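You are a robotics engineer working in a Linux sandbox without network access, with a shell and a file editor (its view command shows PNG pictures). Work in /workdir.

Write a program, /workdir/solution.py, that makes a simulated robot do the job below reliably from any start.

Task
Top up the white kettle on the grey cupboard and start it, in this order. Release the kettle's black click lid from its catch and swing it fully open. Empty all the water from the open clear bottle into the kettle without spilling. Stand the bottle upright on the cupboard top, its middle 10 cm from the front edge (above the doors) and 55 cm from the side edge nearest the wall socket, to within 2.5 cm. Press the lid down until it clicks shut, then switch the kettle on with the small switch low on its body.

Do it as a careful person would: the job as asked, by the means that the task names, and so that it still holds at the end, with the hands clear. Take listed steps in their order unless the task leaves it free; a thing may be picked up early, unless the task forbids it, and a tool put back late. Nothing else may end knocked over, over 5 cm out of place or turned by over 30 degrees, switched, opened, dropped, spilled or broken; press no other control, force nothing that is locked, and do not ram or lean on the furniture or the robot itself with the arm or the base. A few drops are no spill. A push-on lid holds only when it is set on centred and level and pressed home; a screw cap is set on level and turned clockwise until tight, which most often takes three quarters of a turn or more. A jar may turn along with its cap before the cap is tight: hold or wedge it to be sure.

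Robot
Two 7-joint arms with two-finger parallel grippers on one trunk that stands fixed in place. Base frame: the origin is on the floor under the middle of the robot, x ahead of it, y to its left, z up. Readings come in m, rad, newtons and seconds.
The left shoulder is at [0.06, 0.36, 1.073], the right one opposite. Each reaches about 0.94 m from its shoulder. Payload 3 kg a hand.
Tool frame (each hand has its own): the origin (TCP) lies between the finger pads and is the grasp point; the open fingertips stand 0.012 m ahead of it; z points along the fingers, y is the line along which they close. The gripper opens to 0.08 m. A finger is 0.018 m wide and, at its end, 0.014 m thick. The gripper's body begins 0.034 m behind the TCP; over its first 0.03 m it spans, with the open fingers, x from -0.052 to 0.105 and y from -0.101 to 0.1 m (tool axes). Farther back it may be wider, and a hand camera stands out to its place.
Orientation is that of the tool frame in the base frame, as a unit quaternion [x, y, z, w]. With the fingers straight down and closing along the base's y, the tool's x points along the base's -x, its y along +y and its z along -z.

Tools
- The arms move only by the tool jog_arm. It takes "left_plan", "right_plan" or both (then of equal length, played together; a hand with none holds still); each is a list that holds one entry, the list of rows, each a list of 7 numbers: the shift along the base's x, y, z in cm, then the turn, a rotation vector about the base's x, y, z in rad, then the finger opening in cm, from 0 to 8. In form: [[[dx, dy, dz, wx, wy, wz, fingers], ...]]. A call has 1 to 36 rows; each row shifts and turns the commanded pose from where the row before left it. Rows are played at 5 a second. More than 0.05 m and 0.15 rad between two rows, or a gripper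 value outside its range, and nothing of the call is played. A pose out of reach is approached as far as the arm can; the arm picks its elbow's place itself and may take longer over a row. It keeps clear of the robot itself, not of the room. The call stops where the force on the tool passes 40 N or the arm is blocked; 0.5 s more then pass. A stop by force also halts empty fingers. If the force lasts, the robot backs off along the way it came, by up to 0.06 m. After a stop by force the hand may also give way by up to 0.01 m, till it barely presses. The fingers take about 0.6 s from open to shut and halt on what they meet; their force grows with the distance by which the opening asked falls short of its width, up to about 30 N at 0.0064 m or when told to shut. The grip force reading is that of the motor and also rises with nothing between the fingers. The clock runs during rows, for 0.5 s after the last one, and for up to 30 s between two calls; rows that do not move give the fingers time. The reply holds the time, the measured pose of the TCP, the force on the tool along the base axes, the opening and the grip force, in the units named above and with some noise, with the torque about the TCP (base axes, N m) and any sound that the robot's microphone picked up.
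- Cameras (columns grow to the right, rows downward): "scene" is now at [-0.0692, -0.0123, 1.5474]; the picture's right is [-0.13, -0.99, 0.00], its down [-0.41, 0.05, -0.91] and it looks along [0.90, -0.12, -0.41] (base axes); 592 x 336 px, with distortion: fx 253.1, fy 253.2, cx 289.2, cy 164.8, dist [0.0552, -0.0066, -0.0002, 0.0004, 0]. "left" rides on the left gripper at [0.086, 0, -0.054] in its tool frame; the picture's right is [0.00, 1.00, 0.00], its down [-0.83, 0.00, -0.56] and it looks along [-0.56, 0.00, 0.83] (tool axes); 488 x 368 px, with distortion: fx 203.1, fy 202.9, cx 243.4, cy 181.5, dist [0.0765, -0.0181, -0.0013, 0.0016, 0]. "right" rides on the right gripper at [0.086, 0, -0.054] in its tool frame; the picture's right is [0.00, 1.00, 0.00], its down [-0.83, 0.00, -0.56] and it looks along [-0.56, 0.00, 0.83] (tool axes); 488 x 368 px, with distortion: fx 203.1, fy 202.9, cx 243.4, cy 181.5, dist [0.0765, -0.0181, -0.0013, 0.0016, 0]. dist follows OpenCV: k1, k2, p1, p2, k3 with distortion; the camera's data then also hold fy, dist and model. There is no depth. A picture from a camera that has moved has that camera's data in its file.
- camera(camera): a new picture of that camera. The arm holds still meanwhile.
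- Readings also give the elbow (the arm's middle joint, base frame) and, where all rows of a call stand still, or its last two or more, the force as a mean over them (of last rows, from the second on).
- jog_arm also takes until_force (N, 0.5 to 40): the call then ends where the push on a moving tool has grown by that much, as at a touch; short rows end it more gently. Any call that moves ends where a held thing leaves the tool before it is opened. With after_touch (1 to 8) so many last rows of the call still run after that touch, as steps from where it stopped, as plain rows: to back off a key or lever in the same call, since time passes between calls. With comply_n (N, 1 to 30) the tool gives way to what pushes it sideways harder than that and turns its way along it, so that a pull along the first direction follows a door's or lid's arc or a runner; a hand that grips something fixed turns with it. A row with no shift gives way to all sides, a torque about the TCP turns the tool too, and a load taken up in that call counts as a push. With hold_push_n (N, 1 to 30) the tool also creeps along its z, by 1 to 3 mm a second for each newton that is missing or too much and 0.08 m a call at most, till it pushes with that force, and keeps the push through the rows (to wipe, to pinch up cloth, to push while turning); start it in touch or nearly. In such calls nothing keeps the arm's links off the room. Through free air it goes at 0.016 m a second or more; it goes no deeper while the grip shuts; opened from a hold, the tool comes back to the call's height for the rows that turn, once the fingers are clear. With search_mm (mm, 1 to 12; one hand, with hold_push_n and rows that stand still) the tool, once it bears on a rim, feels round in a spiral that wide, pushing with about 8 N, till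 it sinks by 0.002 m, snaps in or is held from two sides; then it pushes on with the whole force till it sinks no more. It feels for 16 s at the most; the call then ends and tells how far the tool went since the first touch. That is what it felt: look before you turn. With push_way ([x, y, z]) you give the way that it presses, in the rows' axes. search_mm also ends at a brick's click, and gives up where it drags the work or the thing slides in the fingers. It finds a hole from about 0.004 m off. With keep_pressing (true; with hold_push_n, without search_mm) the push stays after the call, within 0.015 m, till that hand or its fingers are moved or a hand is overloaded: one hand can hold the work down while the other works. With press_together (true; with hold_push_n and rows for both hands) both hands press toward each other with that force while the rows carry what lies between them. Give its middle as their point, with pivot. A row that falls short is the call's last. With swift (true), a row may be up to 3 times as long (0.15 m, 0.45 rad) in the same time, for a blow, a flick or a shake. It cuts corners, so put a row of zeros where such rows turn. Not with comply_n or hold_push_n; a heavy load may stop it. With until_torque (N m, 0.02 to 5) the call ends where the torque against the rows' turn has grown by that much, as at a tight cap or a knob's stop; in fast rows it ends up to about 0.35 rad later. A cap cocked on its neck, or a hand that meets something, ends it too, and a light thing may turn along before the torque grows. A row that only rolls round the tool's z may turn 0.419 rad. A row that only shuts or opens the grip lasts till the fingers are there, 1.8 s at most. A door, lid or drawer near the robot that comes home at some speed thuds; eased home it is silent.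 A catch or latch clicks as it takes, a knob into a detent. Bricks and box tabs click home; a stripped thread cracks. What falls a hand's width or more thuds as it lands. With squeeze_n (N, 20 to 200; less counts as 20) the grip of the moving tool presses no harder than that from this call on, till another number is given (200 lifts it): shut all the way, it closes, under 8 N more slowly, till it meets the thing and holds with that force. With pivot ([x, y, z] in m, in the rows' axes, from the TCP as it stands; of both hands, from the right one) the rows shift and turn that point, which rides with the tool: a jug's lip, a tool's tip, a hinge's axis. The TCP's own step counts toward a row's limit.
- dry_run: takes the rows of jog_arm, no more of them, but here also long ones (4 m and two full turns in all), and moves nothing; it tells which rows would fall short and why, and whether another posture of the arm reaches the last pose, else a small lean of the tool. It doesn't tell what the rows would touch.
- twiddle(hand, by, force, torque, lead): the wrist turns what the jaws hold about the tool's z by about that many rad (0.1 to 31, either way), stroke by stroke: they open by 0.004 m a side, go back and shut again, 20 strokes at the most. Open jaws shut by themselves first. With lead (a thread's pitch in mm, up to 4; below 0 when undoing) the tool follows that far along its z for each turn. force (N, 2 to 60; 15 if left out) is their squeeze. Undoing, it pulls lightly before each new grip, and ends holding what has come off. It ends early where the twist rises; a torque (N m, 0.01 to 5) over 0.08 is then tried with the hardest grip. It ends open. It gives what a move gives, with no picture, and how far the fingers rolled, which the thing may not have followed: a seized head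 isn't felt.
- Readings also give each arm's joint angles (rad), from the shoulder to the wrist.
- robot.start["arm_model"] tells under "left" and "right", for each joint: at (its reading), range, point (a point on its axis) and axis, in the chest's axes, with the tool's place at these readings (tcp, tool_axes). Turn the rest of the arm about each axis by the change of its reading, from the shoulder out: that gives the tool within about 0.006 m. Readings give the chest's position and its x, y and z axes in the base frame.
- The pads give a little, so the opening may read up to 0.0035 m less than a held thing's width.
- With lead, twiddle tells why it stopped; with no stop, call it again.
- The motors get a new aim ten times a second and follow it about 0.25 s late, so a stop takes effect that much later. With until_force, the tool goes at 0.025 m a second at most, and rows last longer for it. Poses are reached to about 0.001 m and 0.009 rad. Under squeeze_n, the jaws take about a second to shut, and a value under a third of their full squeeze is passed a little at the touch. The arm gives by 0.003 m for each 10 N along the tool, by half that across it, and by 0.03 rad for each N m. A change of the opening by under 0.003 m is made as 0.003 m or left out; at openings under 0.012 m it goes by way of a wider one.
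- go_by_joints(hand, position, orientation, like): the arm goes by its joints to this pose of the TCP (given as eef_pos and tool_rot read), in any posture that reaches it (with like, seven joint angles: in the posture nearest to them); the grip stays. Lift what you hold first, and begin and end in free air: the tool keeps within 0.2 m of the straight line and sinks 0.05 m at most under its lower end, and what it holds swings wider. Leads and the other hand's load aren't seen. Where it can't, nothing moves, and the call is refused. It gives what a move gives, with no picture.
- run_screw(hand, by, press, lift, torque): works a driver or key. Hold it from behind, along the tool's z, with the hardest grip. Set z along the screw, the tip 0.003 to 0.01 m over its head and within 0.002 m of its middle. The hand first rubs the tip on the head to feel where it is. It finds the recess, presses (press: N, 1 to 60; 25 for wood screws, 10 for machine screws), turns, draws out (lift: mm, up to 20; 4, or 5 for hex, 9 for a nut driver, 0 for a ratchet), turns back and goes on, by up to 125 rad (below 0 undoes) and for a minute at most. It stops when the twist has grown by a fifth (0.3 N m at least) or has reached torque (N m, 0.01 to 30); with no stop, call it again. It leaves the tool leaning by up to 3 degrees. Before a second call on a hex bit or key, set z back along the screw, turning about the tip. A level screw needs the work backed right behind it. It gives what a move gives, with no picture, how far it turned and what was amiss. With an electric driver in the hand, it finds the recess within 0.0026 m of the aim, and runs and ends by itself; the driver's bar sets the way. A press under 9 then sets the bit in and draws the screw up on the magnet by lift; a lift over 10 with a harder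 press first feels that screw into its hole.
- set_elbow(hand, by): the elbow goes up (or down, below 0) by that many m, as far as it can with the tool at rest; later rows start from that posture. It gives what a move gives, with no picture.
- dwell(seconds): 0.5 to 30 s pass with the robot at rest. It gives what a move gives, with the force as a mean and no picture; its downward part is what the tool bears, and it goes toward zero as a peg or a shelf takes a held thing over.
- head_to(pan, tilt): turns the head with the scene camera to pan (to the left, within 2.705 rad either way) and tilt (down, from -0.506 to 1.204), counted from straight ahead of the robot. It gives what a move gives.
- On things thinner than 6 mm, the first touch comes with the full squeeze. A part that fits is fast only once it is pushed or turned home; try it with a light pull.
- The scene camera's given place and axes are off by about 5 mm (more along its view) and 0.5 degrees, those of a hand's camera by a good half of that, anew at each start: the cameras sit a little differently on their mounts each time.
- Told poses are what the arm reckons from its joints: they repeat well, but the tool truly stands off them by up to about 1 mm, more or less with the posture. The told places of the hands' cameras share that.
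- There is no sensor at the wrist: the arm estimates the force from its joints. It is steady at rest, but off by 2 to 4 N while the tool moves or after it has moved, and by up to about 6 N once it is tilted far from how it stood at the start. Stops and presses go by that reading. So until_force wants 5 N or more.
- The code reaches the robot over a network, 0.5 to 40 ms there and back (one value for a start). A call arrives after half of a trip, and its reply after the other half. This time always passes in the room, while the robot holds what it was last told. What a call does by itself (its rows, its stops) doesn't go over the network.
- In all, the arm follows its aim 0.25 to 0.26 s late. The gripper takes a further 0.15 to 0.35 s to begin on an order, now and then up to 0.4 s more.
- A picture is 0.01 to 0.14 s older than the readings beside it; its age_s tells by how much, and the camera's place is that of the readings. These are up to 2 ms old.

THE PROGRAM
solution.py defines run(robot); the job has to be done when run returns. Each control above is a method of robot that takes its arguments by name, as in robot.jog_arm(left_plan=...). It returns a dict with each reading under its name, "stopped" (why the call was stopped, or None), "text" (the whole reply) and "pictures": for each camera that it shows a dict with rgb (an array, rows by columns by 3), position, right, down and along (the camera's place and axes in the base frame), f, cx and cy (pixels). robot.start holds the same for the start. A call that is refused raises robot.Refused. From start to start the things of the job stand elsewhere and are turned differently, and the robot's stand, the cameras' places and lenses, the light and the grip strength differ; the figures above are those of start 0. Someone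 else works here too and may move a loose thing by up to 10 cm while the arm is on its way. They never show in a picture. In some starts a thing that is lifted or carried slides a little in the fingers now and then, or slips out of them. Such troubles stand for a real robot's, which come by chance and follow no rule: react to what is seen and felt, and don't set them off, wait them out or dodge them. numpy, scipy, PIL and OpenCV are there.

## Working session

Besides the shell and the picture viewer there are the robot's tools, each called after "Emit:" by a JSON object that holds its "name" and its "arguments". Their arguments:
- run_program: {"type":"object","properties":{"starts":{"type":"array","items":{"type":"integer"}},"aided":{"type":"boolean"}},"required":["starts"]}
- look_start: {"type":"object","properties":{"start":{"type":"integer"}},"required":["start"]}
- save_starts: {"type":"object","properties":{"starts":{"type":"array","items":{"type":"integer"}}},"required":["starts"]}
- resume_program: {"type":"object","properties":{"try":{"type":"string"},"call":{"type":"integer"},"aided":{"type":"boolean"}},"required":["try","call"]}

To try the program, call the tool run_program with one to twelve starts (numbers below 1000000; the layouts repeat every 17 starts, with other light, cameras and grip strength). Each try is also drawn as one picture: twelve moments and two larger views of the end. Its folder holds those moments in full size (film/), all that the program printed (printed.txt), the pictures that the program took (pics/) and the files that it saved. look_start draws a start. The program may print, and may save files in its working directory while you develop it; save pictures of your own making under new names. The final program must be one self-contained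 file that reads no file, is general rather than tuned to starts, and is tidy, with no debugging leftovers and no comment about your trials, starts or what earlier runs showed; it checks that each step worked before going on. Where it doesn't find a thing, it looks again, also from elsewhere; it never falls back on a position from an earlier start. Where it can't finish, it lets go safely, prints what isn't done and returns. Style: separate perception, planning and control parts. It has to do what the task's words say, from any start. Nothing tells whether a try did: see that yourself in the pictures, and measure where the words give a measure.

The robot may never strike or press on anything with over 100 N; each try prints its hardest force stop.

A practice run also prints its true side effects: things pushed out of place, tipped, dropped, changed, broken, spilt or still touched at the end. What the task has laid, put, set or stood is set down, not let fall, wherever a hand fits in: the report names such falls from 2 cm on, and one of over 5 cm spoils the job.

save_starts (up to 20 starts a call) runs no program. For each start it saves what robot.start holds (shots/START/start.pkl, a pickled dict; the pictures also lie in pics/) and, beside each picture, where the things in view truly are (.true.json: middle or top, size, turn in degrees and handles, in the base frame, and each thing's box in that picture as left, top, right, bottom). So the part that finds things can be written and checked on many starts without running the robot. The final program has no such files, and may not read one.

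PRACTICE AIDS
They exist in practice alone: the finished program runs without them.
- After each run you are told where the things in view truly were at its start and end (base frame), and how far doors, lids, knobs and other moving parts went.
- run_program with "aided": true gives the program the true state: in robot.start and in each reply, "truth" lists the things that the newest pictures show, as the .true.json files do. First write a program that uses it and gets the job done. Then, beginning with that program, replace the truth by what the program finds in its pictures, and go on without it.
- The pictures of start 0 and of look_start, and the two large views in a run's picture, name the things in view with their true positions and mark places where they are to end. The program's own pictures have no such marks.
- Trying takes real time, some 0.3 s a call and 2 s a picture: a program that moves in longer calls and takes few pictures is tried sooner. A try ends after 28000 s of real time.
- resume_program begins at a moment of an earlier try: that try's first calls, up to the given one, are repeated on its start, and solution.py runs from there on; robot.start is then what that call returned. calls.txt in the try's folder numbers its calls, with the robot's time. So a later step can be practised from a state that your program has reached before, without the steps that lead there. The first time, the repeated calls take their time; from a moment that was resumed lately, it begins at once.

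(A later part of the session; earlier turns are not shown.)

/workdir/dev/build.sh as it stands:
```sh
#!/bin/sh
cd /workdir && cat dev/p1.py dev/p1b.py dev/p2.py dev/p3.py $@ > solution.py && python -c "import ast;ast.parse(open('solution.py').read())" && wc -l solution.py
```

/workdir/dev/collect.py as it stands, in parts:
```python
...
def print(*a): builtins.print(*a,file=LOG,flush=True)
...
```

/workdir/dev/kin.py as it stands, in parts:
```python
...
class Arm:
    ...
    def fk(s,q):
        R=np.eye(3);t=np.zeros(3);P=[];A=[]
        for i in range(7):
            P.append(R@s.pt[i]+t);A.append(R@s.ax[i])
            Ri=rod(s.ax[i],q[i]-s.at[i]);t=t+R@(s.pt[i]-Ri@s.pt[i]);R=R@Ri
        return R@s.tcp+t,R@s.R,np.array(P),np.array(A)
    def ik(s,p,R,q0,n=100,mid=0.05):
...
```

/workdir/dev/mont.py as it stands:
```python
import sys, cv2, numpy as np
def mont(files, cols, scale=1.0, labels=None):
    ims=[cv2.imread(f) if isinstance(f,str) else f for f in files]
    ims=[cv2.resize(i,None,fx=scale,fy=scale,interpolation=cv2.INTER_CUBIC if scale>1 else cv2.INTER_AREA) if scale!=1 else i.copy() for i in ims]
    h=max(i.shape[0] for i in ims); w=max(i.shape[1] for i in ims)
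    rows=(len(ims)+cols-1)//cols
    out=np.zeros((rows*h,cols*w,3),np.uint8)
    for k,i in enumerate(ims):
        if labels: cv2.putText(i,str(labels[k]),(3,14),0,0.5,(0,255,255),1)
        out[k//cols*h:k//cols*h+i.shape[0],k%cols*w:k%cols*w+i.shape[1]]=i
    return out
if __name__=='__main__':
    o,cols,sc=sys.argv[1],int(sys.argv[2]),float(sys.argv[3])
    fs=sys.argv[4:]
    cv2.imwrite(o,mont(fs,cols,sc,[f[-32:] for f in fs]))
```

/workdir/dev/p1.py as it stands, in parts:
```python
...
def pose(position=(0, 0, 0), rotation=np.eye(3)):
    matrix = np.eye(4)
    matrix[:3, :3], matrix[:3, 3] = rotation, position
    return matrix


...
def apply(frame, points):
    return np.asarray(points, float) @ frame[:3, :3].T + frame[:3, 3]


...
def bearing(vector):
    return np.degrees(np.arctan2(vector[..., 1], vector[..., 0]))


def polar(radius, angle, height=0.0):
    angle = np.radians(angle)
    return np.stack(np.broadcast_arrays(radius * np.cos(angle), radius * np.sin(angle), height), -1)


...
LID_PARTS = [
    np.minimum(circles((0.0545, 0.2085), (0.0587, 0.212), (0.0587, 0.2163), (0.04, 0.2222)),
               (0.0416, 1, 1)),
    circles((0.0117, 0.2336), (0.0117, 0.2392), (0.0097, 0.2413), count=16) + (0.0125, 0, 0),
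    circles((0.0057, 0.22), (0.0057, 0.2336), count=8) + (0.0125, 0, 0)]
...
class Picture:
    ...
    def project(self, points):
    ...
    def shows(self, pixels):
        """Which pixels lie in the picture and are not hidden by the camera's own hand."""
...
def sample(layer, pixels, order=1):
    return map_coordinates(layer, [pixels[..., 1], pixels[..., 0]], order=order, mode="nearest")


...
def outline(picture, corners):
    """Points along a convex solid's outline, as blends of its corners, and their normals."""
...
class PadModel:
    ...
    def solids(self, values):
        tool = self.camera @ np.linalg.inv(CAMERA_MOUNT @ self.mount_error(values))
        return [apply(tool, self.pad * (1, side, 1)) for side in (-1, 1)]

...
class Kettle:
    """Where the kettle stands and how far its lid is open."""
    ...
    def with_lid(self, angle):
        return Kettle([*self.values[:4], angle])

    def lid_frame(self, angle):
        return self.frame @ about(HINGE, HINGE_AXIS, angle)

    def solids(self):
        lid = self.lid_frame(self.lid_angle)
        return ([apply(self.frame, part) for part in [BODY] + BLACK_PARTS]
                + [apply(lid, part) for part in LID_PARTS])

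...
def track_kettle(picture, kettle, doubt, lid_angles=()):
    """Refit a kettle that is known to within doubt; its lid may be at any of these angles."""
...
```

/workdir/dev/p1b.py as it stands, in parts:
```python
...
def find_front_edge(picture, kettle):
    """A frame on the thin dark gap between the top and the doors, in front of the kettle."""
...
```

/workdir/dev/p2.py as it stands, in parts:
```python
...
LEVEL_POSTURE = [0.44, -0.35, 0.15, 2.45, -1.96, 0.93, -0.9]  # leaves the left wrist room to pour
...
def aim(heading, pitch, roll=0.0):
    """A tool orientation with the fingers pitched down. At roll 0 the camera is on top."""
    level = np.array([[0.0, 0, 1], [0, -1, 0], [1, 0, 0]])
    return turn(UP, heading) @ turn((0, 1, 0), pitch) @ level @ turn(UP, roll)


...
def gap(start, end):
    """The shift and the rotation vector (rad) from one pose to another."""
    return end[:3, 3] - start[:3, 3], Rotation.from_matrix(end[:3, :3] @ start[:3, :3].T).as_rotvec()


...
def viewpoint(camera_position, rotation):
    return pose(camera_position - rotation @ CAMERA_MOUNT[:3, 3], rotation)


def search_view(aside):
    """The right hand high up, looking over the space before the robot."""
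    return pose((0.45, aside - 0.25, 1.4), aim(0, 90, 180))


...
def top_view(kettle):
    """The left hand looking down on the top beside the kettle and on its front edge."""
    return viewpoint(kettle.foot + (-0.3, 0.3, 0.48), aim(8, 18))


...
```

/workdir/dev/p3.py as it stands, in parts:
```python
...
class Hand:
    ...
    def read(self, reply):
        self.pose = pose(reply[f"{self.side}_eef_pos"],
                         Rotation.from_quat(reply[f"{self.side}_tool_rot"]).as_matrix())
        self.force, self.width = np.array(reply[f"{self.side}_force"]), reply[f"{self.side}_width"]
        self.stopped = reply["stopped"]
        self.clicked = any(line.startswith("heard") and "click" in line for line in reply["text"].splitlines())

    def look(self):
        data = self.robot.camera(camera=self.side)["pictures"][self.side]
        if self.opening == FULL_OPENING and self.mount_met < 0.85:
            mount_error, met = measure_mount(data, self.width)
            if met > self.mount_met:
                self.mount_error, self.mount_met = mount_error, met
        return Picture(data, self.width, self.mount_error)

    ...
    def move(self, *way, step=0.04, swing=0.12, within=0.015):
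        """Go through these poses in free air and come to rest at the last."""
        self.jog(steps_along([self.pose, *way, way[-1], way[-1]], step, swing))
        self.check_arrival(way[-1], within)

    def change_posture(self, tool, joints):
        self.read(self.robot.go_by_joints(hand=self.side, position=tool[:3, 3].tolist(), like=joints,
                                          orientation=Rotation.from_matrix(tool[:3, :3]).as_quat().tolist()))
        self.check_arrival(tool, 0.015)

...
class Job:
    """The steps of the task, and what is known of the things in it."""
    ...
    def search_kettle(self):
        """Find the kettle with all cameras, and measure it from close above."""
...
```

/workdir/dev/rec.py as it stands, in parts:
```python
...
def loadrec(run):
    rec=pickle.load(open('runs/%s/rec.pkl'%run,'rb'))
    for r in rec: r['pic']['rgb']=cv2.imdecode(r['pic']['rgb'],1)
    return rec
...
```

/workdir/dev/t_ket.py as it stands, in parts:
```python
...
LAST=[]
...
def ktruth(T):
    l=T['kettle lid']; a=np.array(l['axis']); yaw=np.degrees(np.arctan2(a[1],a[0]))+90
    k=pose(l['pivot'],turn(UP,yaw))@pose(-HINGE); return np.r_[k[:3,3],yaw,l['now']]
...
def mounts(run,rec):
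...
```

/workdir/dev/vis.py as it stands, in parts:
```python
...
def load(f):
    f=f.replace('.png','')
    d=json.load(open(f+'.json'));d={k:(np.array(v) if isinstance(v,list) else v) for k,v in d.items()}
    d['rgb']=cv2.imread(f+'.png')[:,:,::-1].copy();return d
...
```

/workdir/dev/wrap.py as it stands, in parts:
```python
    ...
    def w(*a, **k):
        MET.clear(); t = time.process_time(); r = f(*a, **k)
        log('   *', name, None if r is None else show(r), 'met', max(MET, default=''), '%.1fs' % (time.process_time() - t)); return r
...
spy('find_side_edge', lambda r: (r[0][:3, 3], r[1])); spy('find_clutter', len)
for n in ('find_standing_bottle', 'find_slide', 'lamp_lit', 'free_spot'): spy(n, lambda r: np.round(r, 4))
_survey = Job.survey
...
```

```bash
cd /workdir && cat runs/014_start34/log.txt | cut -c1-190; echo; cat runs/014_start35/log.txt | cut -c1-190
```

```text
 t 0.0 l [0.4682, 0.1266, 1.3623] F [0.0, 0.0, 0.0] w 0.0801 0.1 q [0.4, -0.2, 0.1, 1.5, 0.0, 1.8, 0.5]  
 t 0.0 r [0.4236, -0.2359, 1.4187] F [0.0, 0.0, 0.0] w 0.0801 0.1 q [0.1, -0.3, 0.2, 1.5, 0.1, 2.0, 0.3]  
move<search_kettle<survey t 1.6 r [0.4504, -0.2503, 1.3997] F [-0.9, -0.9, -1.0] w 0.0801 0.0 q [0.1, -0.3, 0.1, 1.5, 0.0, 1.9, 0.2]  
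   * measure_mount [-0.0009  0.     -0.0086] met 0.9 0.1s
   * measure_mount [ 0.0016 -0.0003  0.0027] met 0.97 0.2s
   * find_kettle [ 0.8044 -0.1516  0.8651 90.2177 -0.5994] met 0.77 1.7s
move<search_kettle<survey t 7.3 r [0.6819, -0.1674, 1.207] F [-0.9, 0.2, -0.4] w 0.0801 0.0 q [0.1, 0.1, 0.2, 1.7, -0.1, 1.0, 0.2]  
   * track_kettle [ 0.809  -0.152   0.8595 90.337  -0.0677] met 0.93 0.3s
set_fingers<let_go t 8.4 r [0.6819, -0.1675, 1.207] F [-0.9, 0.2, -0.4] w 0.0801 0.0 q [0.1, 0.1, 0.2, 1.7, -0.1, 1.0, 0.2]  
move<let_go t 11.3 r [0.6484, -0.1728, 1.4] F [0.4, 0.6, -3.0] w 0.0801 0.0 q [0.1, 0.1, 0.2, 1.2, -0.1, 1.5, 0.2]  
set_fingers<let_go t 12.0 l [0.4682, 0.1266, 1.3623] F [-0.9, 0.5, -0.4] w 0.0801 0.1 q [0.4, -0.2, 0.1, 1.5, 0.0, 1.8, 0.5]  
move<let_go t 14.2 l [0.4682, 0.1266, 1.4754] F [-0.2, 0.6, -1.8] w 0.0801 0.0 q [0.4, 0.3, 0.2, 0.5, -0.1, 2.3, 0.5]  
      ARRIVAL 86.9 mm 0.002

 t 0.0 l [0.4738, 0.1044, 1.3643] F [0.0, 0.0, 0.0] w 0.08 0.1 q [0.4, -0.1, 0.1, 1.4, 0.0, 1.8, 0.5]  
 t 0.0 r [0.4316, -0.2213, 1.4275] F [0.0, 0.0, 0.0] w 0.08 0.1 q [0.1, -0.3, 0.2, 1.4, 0.1, 2.0, 0.3]  
move<search_kettle<survey t 1.3 r [0.45, -0.2504, 1.3998] F [-0.6, -1.2, -0.2] w 0.08 0.1 q [0.1, -0.3, 0.1, 1.5, 0.0, 1.9, 0.2]  
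   * measure_mount [ 0.003  -0.0043 -0.0058] met 0.58 0.2s
   * measure_mount [-0.0006  0.0012  0.0007] met 0.96 0.1s
   * find_kettle [ 0.8567 -0.1498  0.8625 89.6413 -0.3278] met 0.81 1.8s
move<search_kettle<survey t 7.3 r [0.7354, -0.1657, 1.2026] F [-2.2, -0.6, -0.7] w 0.08 0.1 q [0.1, 0.2, 0.2, 1.5, -0.1, 1.0, 0.2]  
   * track_kettle [ 0.8608 -0.1509  0.8594 90.4052 -0.1112] met 0.93 0.3s
change_posture<survey<survey t 10.9 l [0.5853, 0.1531, 1.2404] F [0.9, 0.0, 2.2] w 0.08 0.1 q [0.4, -0.3, 0.1, 2.3, -1.6, 0.5, -1.3]  
move<survey<survey t 12.0 l [0.5854, 0.1517, 1.2409] F [2.2, 0.4, 2.4] w 0.08 0.1 q [0.4, -0.3, 0.1, 2.3, -1.6, 0.5, -1.3]  
move<survey<survey t 13.1 r [0.7393, -0.1671, 1.1998] F [-1.1, -0.6, -0.4] w 0.08 0.0 q [0.1, 0.3, 0.2, 1.5, -0.1, 1.0, 0.2]  
   * measure_mount [ 0.0019 -0.0056 -0.0083] met 0.97 0.2s
   * find_front_edge (array([ 0.6668, -0.1509,  0.8594]), np.float64(0.0)) met  0.7s
   * find_side_edge (array([ 0.6668, -0.3489,  0.8594]), 1) met  0.0s
   * GOAL [0.7668 0.2011 0.8594]
move<take_knob<open_lid t 16.3 r [0.8256, -0.125, 1.1466] F [-1.1, 1.2, 0.2] w 0.08 0.1 q [0.4, 0.5, 0.0, 1.3, -0.6, 0.9, 1.0]  
   * track_kettle [ 0.8591 -0.1504  0.8603 90.7972 -0.2373] met 0.84 0.3s
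move<take_knob<open_lid t 18.1 r [0.8591, -0.1371, 1.1003] F [-2.6, -0.4, -0.6] w 0.05 0.0 q [0.3, 0.7, 0.0, 1.2, -0.6, 0.8, 1.0]  
set_fingers<take_knob<open_lid t 20.1 r [0.859, -0.1385, 1.1006] F [-3.3, -2.1, -0.2] w 0.0229 23.1 q [0.3, 0.7, 0.0, 1.2, -0.6, 0.8, 1.0]  
guide<open_lid t 24.8 r [0.8596, -0.2243, 1.153] F [-2.0, 1.0, 2.1] w 0.0229 22.4 q [-0.6, 0.8, 1.0, 1.5, 0.8, 0.4, 0.2]  
push<open_lid t 26.7 r [0.8597, -0.2289, 1.1519] F [-0.1, 3.0, 2.0] w 0.0229 22.2 q [-0.7, 0.8, 1.1, 1.5, 0.8, 0.4, 0.1] stopped in row 6 (right hand): the force 
set_fingers<leave_knob<open_lid t 27.6 r [0.8606, -0.2303, 1.1511] F [0.1, 1.4, 0.2] w 0.0499 0.1 q [-0.7, 0.8, 1.1, 1.5, 0.8, 0.4, 0.1]  
move<leave_knob<open_lid t 29.1 r [0.8246, -0.2751, 1.1664] F [-0.1, 1.4, -0.9] w 0.0499 0.1 q [-0.9, 0.7, 1.2, 1.6, 0.9, 0.5, 0.1]  
   * track_kettle [ 0.8625 -0.1511  0.859  90.3535 81.8723] met 0.77 0.3s
move<open_lid t 33.9 r [0.6884, -0.2132, 1.2199] F [-1.3, 0.9, -0.5] w 0.0799 0.1 q [-1.3, -0.0, 1.4, 1.9, 0.4, 0.8, -0.8]  
move<search_bottle<pick_up_bottle t 35.0 l [0.5865, 0.1528, 1.24] F [2.4, -2.1, 2.5] w 0.08 0.0 q [0.4, -0.3, 0.1, 2.3, -1.6, 0.5, -1.3]  
   * find_standing_bottle [0.7295 0.0737 0.8594] met 0.79 1.3s
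   * find_clutter 299 met  0.0s
move<reach_bottle<pick_up_bottle t 38.5 l [0.5675, 0.0567, 1.0401] F [2.5, -4.0, 1.8] w 0.08 0.0 q [0.5, 0.1, 0.3, 2.4, -2.2, 1.2, -0.5]  
   * find_standing_bottle [0.7398 0.0741 0.8594] met 0.89 0.0s
move<reach_bottle<pick_up_bottle t 40.1 l [0.6376, 0.0635, 0.9944] F [2.4, -4.2, 3.0] w 0.08 0.1 q [0.4, 0.3, 0.2, 2.2, -2.3, 1.2, -0.5]  
   * find_standing_bottle [0.7287 0.0722 0.8594] met 1.0 0.0s
move<reach_bottle<pick_up_bottle t 41.4 l [0.676, 0.0667, 0.98] F [2.1, -2.1, 0.8] w 0.08 0.1 q [0.4, 0.4, 0.2, 2.1, -2.4, 1.2, -0.5]  
   * find_standing_bottle [0.7288 0.0719 0.8594] met 1.0 0.0s
move<reach_bottle<pick_up_bottle t 43.4 l [0.7256, 0.0715, 0.9394] F [1.8, -3.3, 3.3] w 0.08 0.0 q [0.4, 0.6, 0.2, 1.9, -2.5, 1.2, -0.4]  
set_fingers<pick_up_bottle<empty_bottle t 45.1 l [0.7257, 0.0717, 0.9394] F [1.1, -3.2, 3.6] w 0.0582 40.5 q [0.4, 0.6, 0.2, 1.9, -2.5, 1.2, -0.4]  
move<pick_up_bottle<empty_bottle t 46.8 l [0.7254, 0.072, 0.9687] F [1.2, -2.3, -3.0] w 0.0581 41.2 q [0.4, 0.5, 0.2, 2.0, -2.4, 1.1, -0.5]  
   * find_slide -0.0006 met 1.0 0.0s
move<carry_bottle<empty_bottle t 49.6 l [0.8065, 0.0422, 1.1305] F [2.0, -2.8, -1.7] w 0.0581 41.6 q [0.3, 0.5, 0.2, 1.6, -2.2, 0.8, -0.8]  
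move<empty_bottle t 50.7 r [0.6883, -0.2128, 1.2212] F [-1.0, 0.1, -0.7] w 0.0799 0.0 q [-1.3, -0.0, 1.4, 1.9, 0.5, 0.8, -0.8]  
   * track_kettle [ 0.8617 -0.1508  0.8592 90.6286 82.3161] met 0.9 0.2s
move<pour<empty_bottle t 54.6 l [0.8455, -0.056, 1.1603] F [3.7, -3.1, -2.7] w 0.0582 40.9 q [0.5, 0.8, 0.2, 1.1, -2.0, 0.8, -1.6]  
   * find_slide 0.0004 met 1.0 0.0s
   * track_kettle [ 0.8616 -0.1507  0.8593 90.6832 82.3148] met 0.89 0.1s
move<pour<empty_bottle t 61.4 l [0.8384, -0.0089, 1.1599] F [2.3, -3.9, -1.7] w 0.0582 40.8 q [0.4, 0.7, 0.1, 1.3, -2.1, 0.8, -2.0]  
   * find_slide 0.0003 met 1.0 0.0s
   * track_kettle [ 0.8617 -0.1507  0.8592 90.656  82.3302] met 0.89 0.1s
move<pour<empty_bottle t 67.7 l [0.838, 0.0014, 1.1014] F [1.2, -2.2, -2.9] w 0.0582 41.5 q [0.5, 0.7, 0.1, 1.3, -2.1, 0.8, -2.0]  
   * find_slide -0.0003 met 1.0 0.0s
   * track_kettle [ 0.8616 -0.1507  0.8592 90.6678 82.3153] met 0.89 0.1s
move<pour<empty_bottle t 72.4 l [0.8371, 0.0071, 1.0938] F [2.5, -1.1, -1.2] w 0.0582 40.9 q [0.5, 0.7, 0.0, 1.4, -2.1, 0.8, -2.2]  
   * find_slide -0.0003 met 1.0 0.0s
   * track_kettle [ 0.8616 -0.1507  0.8592 90.6884 82.314 ] met 0.89 0.1s
move<pour<empty_bottle t 76.9 l [0.8362, 0.0072, 1.1064] F [2.7, -3.5, -1.4] w 0.0582 40.8 q [0.5, 0.7, 0.0, 1.4, -2.1, 0.8, -2.4]  
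   * find_slide 0.0001 met 0.9 0.0s
   * track_kettle [ 0.8617 -0.1507  0.8592 90.6691 82.3398] met 0.88 0.1s
move<pour<empty_bottle t 81.4 l [0.8366, 0.0027, 1.1176] F [2.4, -1.7, -0.6] w 0.0581 41.9 q [0.5, 0.7, -0.0, 1.3, -2.1, 0.8, -2.6]  
   * find_slide -0.0001 met 1.0 0.0s
   * track_kettle [ 0.8617 -0.1508  0.8592 90.6542 82.3631] met 0.89 0.1s
move<pour<empty_bottle t 85.9 l [0.8387, -0.0067, 1.1394] F [2.4, -2.1, 0.9] w 0.0576 39.1 q [0.5, 0.7, -0.0, 1.3, -2.0, 0.8, -2.8]  
   * find_slide 0.0002 met 1.0 0.0s
   * track_kettle [ 0.8617 -0.1508  0.8593 90.6763 82.3504] met 0.89 0.1s
move<pour<empty_bottle t 90.4 l [0.8399, -0.0187, 1.1612] F [2.2, -3.0, 1.0] w 0.0576 39.6 q [0.5, 0.7, -0.0, 1.2, -2.0, 0.7, -3.0]  
   * find_slide 0.0005 met 1.0 0.0s
   * track_kettle [ 0.8616 -0.1508  0.8593 90.6541 82.3613] met 0.89 0.1s
move<pour<empty_bottle t 94.9 l [0.8417, -0.0325, 1.1803] F [1.3, -3.6, 0.5] w 0.0576 39.5 q [0.6, 0.7, -0.0, 1.2, -1.9, 0.7, -3.3]  
weight<pour<empty_bottle t 97.4 l [0.8417, -0.0325, 1.1803] F [1.4, -3.6, 0.5] w 0.0576 39.7 q [0.6, 0.7, -0.0, 1.2, -1.9, 0.7, -3.3]  
weight<pour<empty_bottle t 99.9 l [0.8417, -0.0325, 1.1802] F [1.3, -3.7, 0.5] w 0.0576 39.5 q [0.6, 0.7, -0.0, 1.2, -1.9, 0.7, -3.3]  
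move<right_bottle<empty_bottle t 107.2 l [0.8056, 0.0444, 1.1309] F [2.4, -3.8, 2.2] w 0.0576 40.2 q [0.4, 0.5, 0.2, 1.6, -2.2, 0.8, -0.8]  
   * free_spot [0.7668 0.2011 0.8594] met  0.0s
move<carry_bottle<stand_bottle t 109.9 l [0.7642, 0.2002, 1.0592] F [2.2, -3.6, 2.4] w 0.0576 39.5 q [0.3, 0.4, 0.1, 2.0, -2.3, 1.0, -0.6]  
   * find_slide None met  0.0s
move<watch_bottle<stand_bottle t 111.3 r [0.6478, -0.2533, 1.2615] F [-0.4, 0.5, -0.5] w 0.0799 0.1 q [-1.1, -0.3, 1.0, 1.9, 0.7, 1.1, -1.0]  
   * find_slide None met  0.0s
move<watch_bottle<stand_bottle t 113.0 r [0.6682, -0.1527, 1.2812] F [-1.5, 0.1, -0.8] w 0.0799 0.0 q [-1.2, -0.2, 1.4, 1.7, 0.6, 1.0, -0.7]  
   * find_slide -0.0005 met 1.0 0.0s
move<watch_bottle<stand_bottle t 114.5 r [0.6888, -0.212, 1.2212] F [-1.1, 0.6, -0.6] w 0.0799 0.0 q [-1.4, -0.1, 1.5, 1.8, 0.5, 0.9, -0.8]  
move<stand_bottle<place_bottle t 116.2 l [0.7637, 0.1998, 0.9897] F [2.0, -2.2, 1.9] w 0.0576 39.5 q [0.3, 0.5, 0.1, 2.0, -2.4, 1.1, -0.5]  
push<push_down<lower_bottle t 121.4 l [0.7643, 0.1997, 0.9393] F [1.2, -3.1, 1.0] w 0.0576 39.6 q [0.3, 0.6, 0.1, 2.0, -2.4, 1.1, -0.4] stopped in row 23 (left hand): the force 
   * find_slide -0.0007 met 0.89 0.0s
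set_fingers<release_bottle<stand_bottle t 122.6 l [0.7638, 0.1999, 0.9392] F [1.5, -3.0, 0.8] w 0.0611 2.3 q [0.3, 0.6, 0.1, 2.0, -2.4, 1.1, -0.4]  
set_fingers<release_bottle<stand_bottle t 123.8 l [0.7638, 0.1999, 0.9393] F [1.6, -3.0, 1.1] w 0.0642 0.0 q [0.3, 0.6, 0.1, 2.0, -2.4, 1.1, -0.4]  
set_fingers<release_bottle<stand_bottle t 125.1 l [0.7638, 0.1999, 0.9393] F [1.6, -3.1, 1.1] w 0.0672 0.1 q [0.3, 0.6, 0.1, 2.0, -2.4, 1.1, -0.4]  
set_fingers<release_bottle<stand_bottle t 126.2 l [0.7638, 0.1998, 0.9393] F [1.6, -3.0, 1.1] w 0.08 0.1 q [0.3, 0.6, 0.1, 2.0, -2.4, 1.1, -0.4]  
move<withdraw_left<stand_bottle t 128.4 l [0.6581, 0.1695, 0.9694] F [0.3, -3.5, 3.6] w 0.08 0.0 q [0.4, 0.3, 0.1, 2.3, -2.3, 1.2, -0.4]  
move<search_bottle<place_bottle t 130.9 l [0.5855, 0.1518, 1.2408] F [1.5, -2.2, 1.0] w 0.08 0.1 q [0.3, -0.3, 0.1, 2.3, -1.6, 0.5, -1.3]  
   * find_standing_bottle [0.7665 0.202  0.8594] met 0.89 1.2s
   * find_clutter 134 met  0.0s
move<take_knob<close_lid t 136.5 r [0.8287, -0.2736, 1.1712] F [0.6, 0.8, -1.3] w 0.0799 0.0 q [-2.4, -0.6, 2.1, 1.6, 1.9, 1.2, -0.0]  
   * track_kettle [ 0.8626 -0.1511  0.8588 90.4351 81.8699] met 0.79 0.3s
move<take_knob<close_lid t 139.2 r [0.8633, -0.2275, 1.152] F [0.0, 2.4, -1.1] w 0.0488 0.0 q [-2.5, -0.7, 2.2, 1.4, 1.9, 1.2, 0.0]  
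set_fingers<take_knob<close_lid t 141.2 r [0.863, -0.2274, 1.1513] F [0.0, 2.5, -0.5] w 0.0232 24.0 q [-2.5, -0.7, 2.2, 1.4, 1.9, 1.2, 0.0]  
guide<close_lid t 145.4 r [0.8619, -0.1436, 1.1086] F [-0.9, 0.7, -0.5] w 0.023 23.1 q [-2.1, -1.2, 1.8, 1.2, 1.1, 1.0, 0.3]  
push<push_down<close_lid t 147.3 r [0.8616, -0.1412, 1.1014] F [1.6, 3.1, 0.7] w 0.0229 22.4 q [-2.1, -1.2, 1.8, 1.2, 1.1, 0.9, 0.2] stopped in row 7 (right hand): the force CLICK
set_fingers<leave_knob<close_lid t 149.2 r [0.8617, -0.141, 1.1014] F [-1.1, -0.7, -0.6] w 0.0499 0.1 q [-2.1, -1.2, 1.8, 1.2, 1.1, 0.9, 0.3]  
move<leave_knob<close_lid t 150.9 r [0.8273, -0.1388, 1.1499] F [-2.2, 0.3, -1.1] w 0.0499 0.0 q [-2.0, -1.1, 1.7, 1.3, 1.1, 1.0, 0.2]  
      ARRIVAL 3.0 mm 0.008
   * track_kettle [ 0.8595 -0.1511  0.8602 91.3988  0.0846] met 0.84 0.2s
move<switch_on t 154.4 r [0.7249, -0.2344, 0.9775] F [-1.4, -0.6, -1.2] w 0.0 0.0 q [-1.9, -0.7, 2.0, 1.9, 1.4, 0.8, -1.2]  
   * track_kettle [ 0.8604 -0.1514  0.8607 91.477   0.0846] met 0.78 0.1s
move<switch_on t 156.2 r [0.759, -0.2131, 0.9289] F [-0.8, 0.8, 0.2] w 0.0 0.0 q [-2.1, -0.9, 2.1, 1.8, 1.5, 0.8, -1.2]  
push<push_down<switch_on t 159.3 r [0.7589, -0.2129, 0.9044] F [-0.4, 0.2, 0.5] w 0.0 0.4 q [-2.1, -0.9, 2.1, 1.8, 1.5, 0.7, -1.3] stopped in row 13 (right hand): the forc CLICK
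move<switch_on t 161.4 r [0.7249, -0.2342, 0.9766] F [-0.5, 0.5, -0.6] w 0.0 0.1 q [-1.9, -0.7, 2.0, 1.9, 1.4, 0.8, -1.3]  
```

View /workdir/runs/014_start35/film.png

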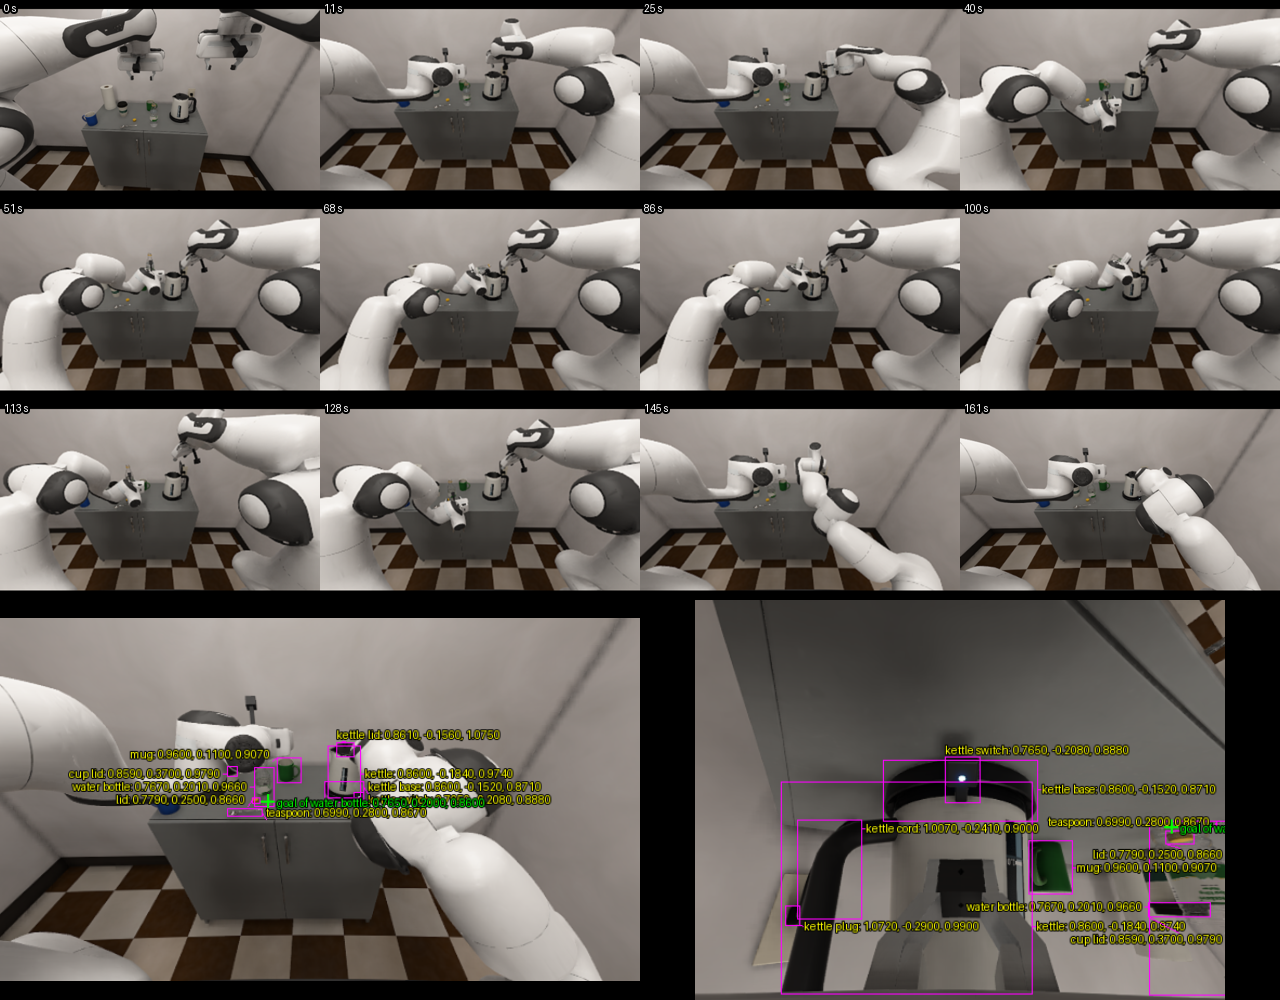

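```bash
cd /workdir
cat > dev/t_j.py <<'E'
import sys; sys.path.insert(0,'/workdir/dev')
from kin import *
ns={}; exec(''.join(open('/workdir/dev/'+f).read() for f in ('p1.py','p1b.py','p2.py','p3.py')),ns)
L,R=Arm('left'),Arm('right')
def path(q0,m):
    q,e=L.ik(m[:3,3],m[:3,:3],ns['LEVEL_POSTURE'],mid=0)
    P=np.array([L.fk(q0+(q-q0)*t)[0] for t in np.linspace(0,1,41)])
    a,b=P[0],P[-1]; u=(b-a)/np.linalg.norm(b-a); t=np.clip((P-a)@u,0,np.linalg.norm(b-a))
    return '%3.0f/%3.0f'%(np.linalg.norm(P-a-t[:,None]*u,axis=1).max()*1e3,(min(a[2],b[2])-P[:,2].min())*1e3)
import json
for i in range(17):
    s=pickle.load(open('/workdir/shots/%d/start.pkl'%i,'rb')); q0=np.array(s['left_joint angles'])
    T={t['name']:t for t in s['truth']} if 'truth' in s else None
    if T is None:
        import glob
        T={}
        for f in glob.glob('/workdir/shots/%d/pics/*.true.json'%i):
            j=json.load(open(f)); j=j if isinstance(j,list) else j.get('things',j)
            T.update({t['name']:t for t in j})
    p=np.array(T['kettle lid']['pivot'])+(0,0.062,-0.215); k=ns['Kettle']([*p,90,0])
    out=[path(q0,ns['top_view'](k))]
    for off,pit in (((-0.25,0.3,0.45),0),((-0.25,0.3,0.48),18),((-0.3,0.3,0.44),0),((-0.2,0.35,0.44),0)):
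        out.append(path(q0,ns['viewpoint'](k.foot+off,ns['aim'](8,pit))))
    out.append(path(q0,ns['pose']((0.6,0.22,1.25),ns['aim'](8,0))))
    print(i,p,out)
E
python dev/t_j.py; ls runs/014_start35/pics | tr '\n' ' ' | sed 's/[0-9]*_[a-z]*.json //g'; grep -n "camera" runs/014_start35/calls.txt | tr '\n' ';'
```

```text
0 [ 0.81  -0.152  0.86 ] [' 75/  0', '123/  0', ' 97/  0', '108/  0', '141/  0', '139/  0']
1 [ 0.86  -0.152  0.86 ] [' 92/  0', '116/  0', ' 90/  0', '117/  0', '122/  0', '116/  0']
2 [ 0.86  -0.102  0.86 ] ['115/  0', '142/  0', '115/  0', '142/  0', '150/  0', '138/  0']
3 [ 0.86  -0.101  0.86 ] ['126/  0', '154/  0', '128/  0', '151/  0', '164/  0', '150/  0']
4 [ 0.81  -0.102  0.86 ] ['109/  0', '136/  0', '110/  0', '136/  0', '145/  0', '133/  0']
5 [ 0.81  -0.052  0.86 ] ['139/  0', '169/  0', '143/  0', '168/  0', '180/  0', '157/  0']
6 [ 0.81  -0.102  0.86 ] ['127/  0', '159/  0', '134/  0', '154/  0', '174/  0', '160/  0']
7 [ 0.81  -0.151  0.86 ] [' 84/  0', '126/  0', '102/  0', '114/  0', '139/  0', '136/  0']
8 [ 0.86  -0.102  0.86 ] ['114/  0', '142/  0', '113/  0', '143/  0', '156/  0', '139/  0']
9 [ 0.86  -0.151  0.86 ] [' 98/  0', '125/  0', ' 98/  0', '124/  0', '131/  0', '121/  0']
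10 [ 0.81  -0.101  0.86 ] ['124/  0', '157/  0', '131/  0', '152/  0', '170/  0', '156/  0']
11 [ 0.81  -0.102  0.86 ] ['131/  0', '163/  0', '135/  0', '160/  0', '177/  0', '162/  0']
12 [ 0.81  -0.052  0.86 ] ['121/  0', '152/  0', '129/  0', '147/  0', '162/  0', '139/  0']
13 [ 0.86  -0.152  0.86 ] ['115/  0', '143/  0', '117/  0', '140/  0', '153/  0', '149/  0']
14 [ 0.86  -0.102  0.86 ] ['118/  0', '146/  0', '117/  0', '147/  0', '160/  0', '144/  0']
15 [ 0.81  -0.101  0.86 ] ['114/  0', '144/  0', '116/  0', '144/  0', '155/  0', '141/  0']
16 [ 0.76  -0.052  0.86 ] ['127/  0', '165/  0', '137/  0', '160/  0', '180/  0', '158/  0']
000_left.png 000_right.png 000_scene.png 003_scene.png 004_left.png 005_right.png 007_right.png 012_left.png 013_right.png 016_right.png 024_right.png 028_left.png 029_right.png 031_left.png 034_left.png 036_left.png 041_right.png 045_right.png 047_right.png 048_right.png 051_right.png 052_right.png 055_right.png 056_right.png 058_right.png 059_right.png 062_right.png 063_right.png 065_right.png 066_right.png 069_right.png 070_right.png 072_right.png 073_right.png 082_right.png 084_right.png 087_right.png 092_right.png 100_left.png 101_right.png 104_right.png 112_right.png 115_right.png 119_right.png 3:3 2.5 s camera;4:4 2.5 s camera;5:5 2.7 s camera;7:7 7.3 s camera;11:11 13.1 s camera;12:12 13.9 s camera;14:14 16.3 s camera;21:21 29.1 s camera;24:24 35.0 s camera;25:25 35.1 s camera;27:27 38.5 s camera;29:29 40.1 s camera;31:31 41.5 s camera;35:35 46.8 s camera;38:38 50.7 s camera;40:40 54.6 s camera;41:41 54.7 s camera;43:43 61.4 s camera;44:44 61.4 s camera;46:46 67.7 s camera;47:47 67.7 s camera;49:49 72.4 s camera;50:50 72.4 s camera;52:52 76.9 s camera;53:53 76.9 s camera;55:55 81.4 s camera;56:56 81.4 s camera;58:58 85.9 s camera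;59:59 85.9 s camera;61:61 90.4 s camera;62:62 90.4 s camera;68:68 110.0 s camera;70:70 111.3 s camera;72:72 113.0 s camera;76:76 121.4 s camera;83:83 130.9 s camera;84:84 130.9 s camera;86:86 136.5 s camera;93:93 150.9 s camera;95:95 154.4 s camera;99:99 161.4 s camera;
```

```bash
cd /workdir && cat > dev/e7.py <<'E'


def run(robot):
    job = Job(robot); L, R = job.left, job.right
    home, q0 = L.pose, robot.start['left_joint angles']
    job.search_kettle(); k = job.kettle
    for where in ('kettle_view', 'search_view'):
        if where == 'search_view': R.move(search_view(0))
        for off, pit in (((-0.3,0.3,0.48),18), ((-0.3,0.38,0.48),18), ((-0.25,0.3,0.48),18), ((-0.25,0.3,0.45),0), ((-0.2,0.35,0.45),0)):
            m = viewpoint(k.foot + off, aim(8, pit))
            try:
                L.change_posture(m, LEVEL_POSTURE); print(where, off, pit, 'OK', m[:3,3].round(2))
                if where == 'search_view':
                    f = find_front_edge(L.look(), k); print('    front', None if f is None else (f[:3,3]-k.foot).round(4))
                L.change_posture(home, q0)
            except robot.Refused as e:
                print(where, off, pit, 'REFUSED', m[:3,3].round(2), np.linalg.norm(L.pose[:3,3]-home[:3,3]).round(2))
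    L.change_posture(viewpoint(k.foot + (-0.2,0.35,0.45), aim(8, 0)), LEVEL_POSTURE)
    L.move(top_view(k), within=0.1); print('jog', gap(L.pose, top_view(k)))
E
dev/build.sh dev/wrap.py dev/e7.py; sed -i "s/lambda r: np.round(r, 4))/lambda r: np.round(r * 1.0, 4))/" dev/wrap.py
```

```text
1089 solution.py
```

Emit:
{"name": "run_program", "arguments": {"starts": [34,33], "aided": true}}

```text
start 34: the program ran to its end; ended at 82 s after 34 calls; force stops 0; side effects: none; picture: runs/015_start34/film.png
truly, at the start (base frame, m): kettle lid middle [0.811, -0.155, 1.075], turned to -0.0 degrees (shut 0.0, open 82.0); water bottle middle [0.7, 0.184, 0.966], turned 176.0 degrees; kettle middle [0.81, -0.183, 0.974], turned -90.0 degrees; drinks cupboard top top [0.827, 0.15, 0.86], turned -90.0 degrees; kettle switch middle [0.713, -0.207, 0.898], turned to 0.0 degrees (shut 0.0, open 14.0)
truly, at the end (base frame, m): kettle lid middle [0.811, -0.155, 1.075], turned to -0.0 degrees (shut 0.0, open 82.0); water bottle middle [0.7, 0.184, 0.966], turned 176.0 degrees; kettle middle [0.81, -0.183, 0.974], turned -90.0 degrees; drinks cupboard top top [0.827, 0.15, 0.86], turned -90.0 degrees; kettle switch middle [0.713, -0.207, 0.898], turned to 0.0 degrees (shut 0.0, open 14.0); teaspoon middle [0.69, 0.323, 0.867], turned 110.0 degrees
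truly, parts that move: kettle lid turns from 0 (shut) to 82 (open) degrees: -0 at the start, -0 to -0 on the way, -0 at the end; kettle switch turns from 0 (shut) to 14 (open) degrees: 0 at the start, 0 to 0 on the way, 0 at the end
kettle_view (-0.3, 0.3, 0.48) 18 REFUSED [0.53 0.15 1.24] 0.0
kettle_view (-0.3, 0.38, 0.48) 18 OK [0.53 0.23 1.24]
kettle_view (-0.25, 0.3, 0.48) 18 OK [0.58 0.15 1.24]
kettle_view (-0.25, 0.3, 0.45) 0 OK [0.61 0.16 1.22]
kettle_view (-0.2, 0.35, 0.45) 0 OK [0.66 0.21 1.22]
search_view (-0.3, 0.3, 0.48) 18 OK [0.53 0.15 1.24]
    front [-0.191  0.     0.   ]
search_view (-0.3, 0.38, 0.48) 18 OK [0.53 0.23 1.24]
    front [-0.192  0.     0.   ]
search_view (-0.25, 0.3, 0.48) 18 OK [0.58 0.15 1.24]
    front [-0.191  0.     0.   ]
search_view (-0.25, 0.3, 0.45) 0 OK [0.61 0.16 1.22]
    front None
search_view (-0.2, 0.35, 0.45) 0 OK [0.66 0.21 1.22]
    front None
jog (array([ 0.    , -0.0006,  0.0002]), array([-0.0005, -0.0006,  0.0007]))

start 33: the program ran to its end; ended at 92 s after 35 calls; force stops 0; side effects: none; picture: runs/015_start33/film.png
truly, at the start (base frame, m): kettle lid middle [0.761, -0.055, 1.075], turned to -0.0 degrees (shut 0.0, open 82.0); water bottle middle [0.659, 0.155, 0.966], turned 66.0 degrees; kettle middle [0.76, -0.083, 0.974], turned -90.0 degrees; drinks cupboard top top [0.777, 0.25, 0.86], turned -90.0 degrees; kettle switch middle [0.663, -0.107, 0.898], turned to 0.0 degrees (shut 0.0, open 14.0)
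truly, at the end (base frame, m): kettle lid middle [0.761, -0.055, 1.075], turned to -0.0 degrees (shut 0.0, open 82.0); water bottle middle [0.659, 0.155, 0.966], turned 66.0 degrees; kettle middle [0.76, -0.083, 0.974], turned -90.0 degrees; drinks cupboard top top [0.777, 0.25, 0.86], turned -90.0 degrees; kettle switch middle [0.663, -0.107, 0.898], turned to 0.0 degrees (shut 0.0, open 14.0)
truly, parts that move: kettle lid turns from 0 (shut) to 82 (open) degrees: -0 at the start, -0 to -0 on the way, -0 at the end; kettle switch turns from 0 (shut) to 14 (open) degrees: 0 at the start, 0 to 0 on the way, 0 at the end
kettle_view (-0.3, 0.3, 0.48) 18 OK [0.48 0.25 1.24]
kettle_view (-0.3, 0.38, 0.48) 18 OK [0.48 0.33 1.24]
kettle_view (-0.25, 0.3, 0.48) 18 OK [0.53 0.25 1.24]
kettle_view (-0.25, 0.3, 0.45) 0 OK [0.56 0.25 1.22]
kettle_view (-0.2, 0.35, 0.45) 0 OK [0.61 0.3  1.22]
search_view (-0.3, 0.3, 0.48) 18 OK [0.48 0.25 1.24]
    front [-0.193  0.     0.   ]
search_view (-0.3, 0.38, 0.48) 18 OK [0.48 0.33 1.24]
    front [-0.193  0.     0.   ]
search_view (-0.25, 0.3, 0.48) 18 OK [0.53 0.25 1.24]
    front [-0.192  0.     0.   ]
search_view (-0.25, 0.3, 0.45) 0 OK [0.56 0.25 1.22]
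    front None
search_view (-0.2, 0.35, 0.45) 0 OK [0.61 0.3  1.22]
    front None
jog (array([ 0.0001,  0.0001, -0.0005]), array([0.0031, 0.0013, 0.0059]))
```

```bash
cd /workdir && cat > dev/t_lid.py <<'E'
import sys; sys.path.insert(0,'dev')
from t_ket import *
R={}
for run in RUNS[1:]:
    rec=loadrec(run);C=mounts(run,rec)
    for tag in ('over','pre','opened','watch','p25','p65','pre2','shut','switch'):
        r=get(rec,tag,'right');LAST.clear(); t=ktruth(r['truth'])+np.r_[np.random.randn(3)*.0015,0.5,0]
        out=[]
        for a in (0,74,82):
            k=track_kettle(P(r,C),Kettle(t).with_lid(a),.003); out+= [LAST[-1], k.lid_angle if k else np.nan]
        R.setdefault(tag,[]).append(out)
np.set_printoptions(precision=2)
for k,v in R.items():
    v=np.array(v); true=2 if k in('opened','watch','p25','p65','pre2') else 0
    print(k,'mean',np.nanmean(v,0),'min true met %.2f'%v[:,2*true].min(),'margins',[(v[:,2*true]-v[:,2*j]).min().round(2) for j in range(3) if j!=true],'angle range',np.nanmin(v[:,2*true+1]).round(1),np.nanmax(v[:,2*true+1]).round(1))
E
python dev/t_lid.py 2>&1 | grep -v Warn
```

```text
  print(k,'mean',np.nanmean(v,0),'min true met %.2f'%v[:,2*true].min(),'margins',[(v[:,2*true]-v[:,2*j]).min().round(2) for j in range(3) if j!=true],'angle range',np.nanmin(v[:,2*true+1]).round(1),np.nanmax(v[:,2*true+1]).round(1))
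over mean [ 0.92 -0.03  0.71 74.21  0.74 81.19] min true met 0.89 margins [np.float64(0.19), np.float64(0.16)] angle range -0.3 0.3
pre mean [ 0.86 -0.2   0.45   nan  0.44   nan] min true met 0.82 margins [np.float64(0.35), np.float64(0.37)] angle range -0.3 -0.0
opened mean [ 0.59  2.08  0.57 75.16  0.78 82.96] min true met 0.69 margins [np.float64(0.07), np.float64(0.07)] angle range 82.0 85.6
watch mean [ 0.79  1.64  0.72 73.97  0.88 81.85] min true met 0.83 margins [np.float64(0.05), np.float64(0.14)] angle range 81.4 82.4
p25 mean [ 0.79  2.2   0.72 74.73  0.88 81.86] min true met 0.84 margins [np.float64(0.04), np.float64(0.14)] angle range 81.6 82.8
p65 mean [ 0.78  0.9   0.72 74.81  0.87 81.84] min true met 0.84 margins [np.float64(0.06), np.float64(0.13)] angle range 81.5 82.8
pre2 mean [ 0.64 -1.17  0.59 76.29  0.8  82.25] min true met 0.62 margins [np.float64(-0.03), np.float64(0.03)] angle range 80.4 84.6
shut mean [ 0.88  0.03  0.49 72.94  0.47 80.65] min true met 0.84 margins [np.float64(0.35), np.float64(0.37)] angle range -0.3 0.3
switch mean [ 0.78  0.    0.78 74.    0.78 82.  ] min true met 0.73 margins [np.float64(0.0), np.float64(0.0)] angle range 0.0 0.0
```

```bash
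cd /workdir && cat > dev/t_lid2.py <<'E'
import sys; sys.path.insert(0,'dev')
from t_ket import *
from mont import mont
def lid_dark(p,k):
    mask=np.zeros(p.grey.shape,np.uint8)
    for part in LID_PARTS[:2]:
        cv2.fillConvexPoly(mask,cv2.convexHull(p.project(apply(k.lid_frame(k.lid_angle),part)).round().astype(np.int32)),1)
    ys,xs=np.nonzero(mask); px=np.c_[xs,ys].astype(float); ok=p.shows(px)
    body=np.median(sample(p.grey,p.project(k.foot+polar(0.07,bearing(p.position-k.foot)+np.linspace(-50,50,11),0.13))))
    return np.mean(p.grey[ys,xs][ok]<0.6*body) if ok.sum()>20 else np.nan
R={};W=[]
for run in RUNS[1:]:
    rec=loadrec(run);C=mounts(run,rec)
    for tag in ('over','pre','opened','watch','p25','pre2','shut'):
        r=get(rec,tag,'right');LAST.clear(); t=ktruth(r['truth']); p=P(r,C)
        k=track_kettle(p,Kettle(t),.003)
        R.setdefault(tag,[]).append([lid_dark(p,k.with_lid(a)) for a in (0,74,82)])
        if tag in('pre2','opened'):
            im=p.rgb[:,:,::-1].astype(np.uint8).copy()
            for s in k.solids():
                b,n=outline(p,s)
                for q in p.project(b@s): cv2.circle(im,tuple(q.round().astype(int).tolist()),0,(0,0,255),-1)
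            W.append((LAST[-1],run+tag,im))
np.set_printoptions(precision=2)
for k,v in R.items(): print(k,np.nanmin(v,0),np.nanmax(v,0))
W.sort(key=lambda w:w[0]); W=W[:2]+W[-1:]
cv2.imwrite('/tmp/a.png',mont([w[2] for w in W],3,1.3,['%s %.2f'%(w[1],w[0]) for w in W]))
E
python dev/t_lid2.py 2>&1 | grep -v Warn
```

```text
over [0.96 0.09 0.05] [0.98 0.11 0.06]
pre [0.95 0.   0.  ] [0.97 0.01 0.  ]
opened [0.88 0.84 0.96] [0.91 0.87 0.98]
watch [0.82 0.69 0.86] [0.87 0.73 0.9 ]
p25 [0.72 0.66 0.77] [0.78 0.71 0.83]
pre2 [0.86 0.84 0.94] [0.92 0.86 0.98]
shut [0.97 0.01 0.  ] [0.98 0.02 0.01]
```

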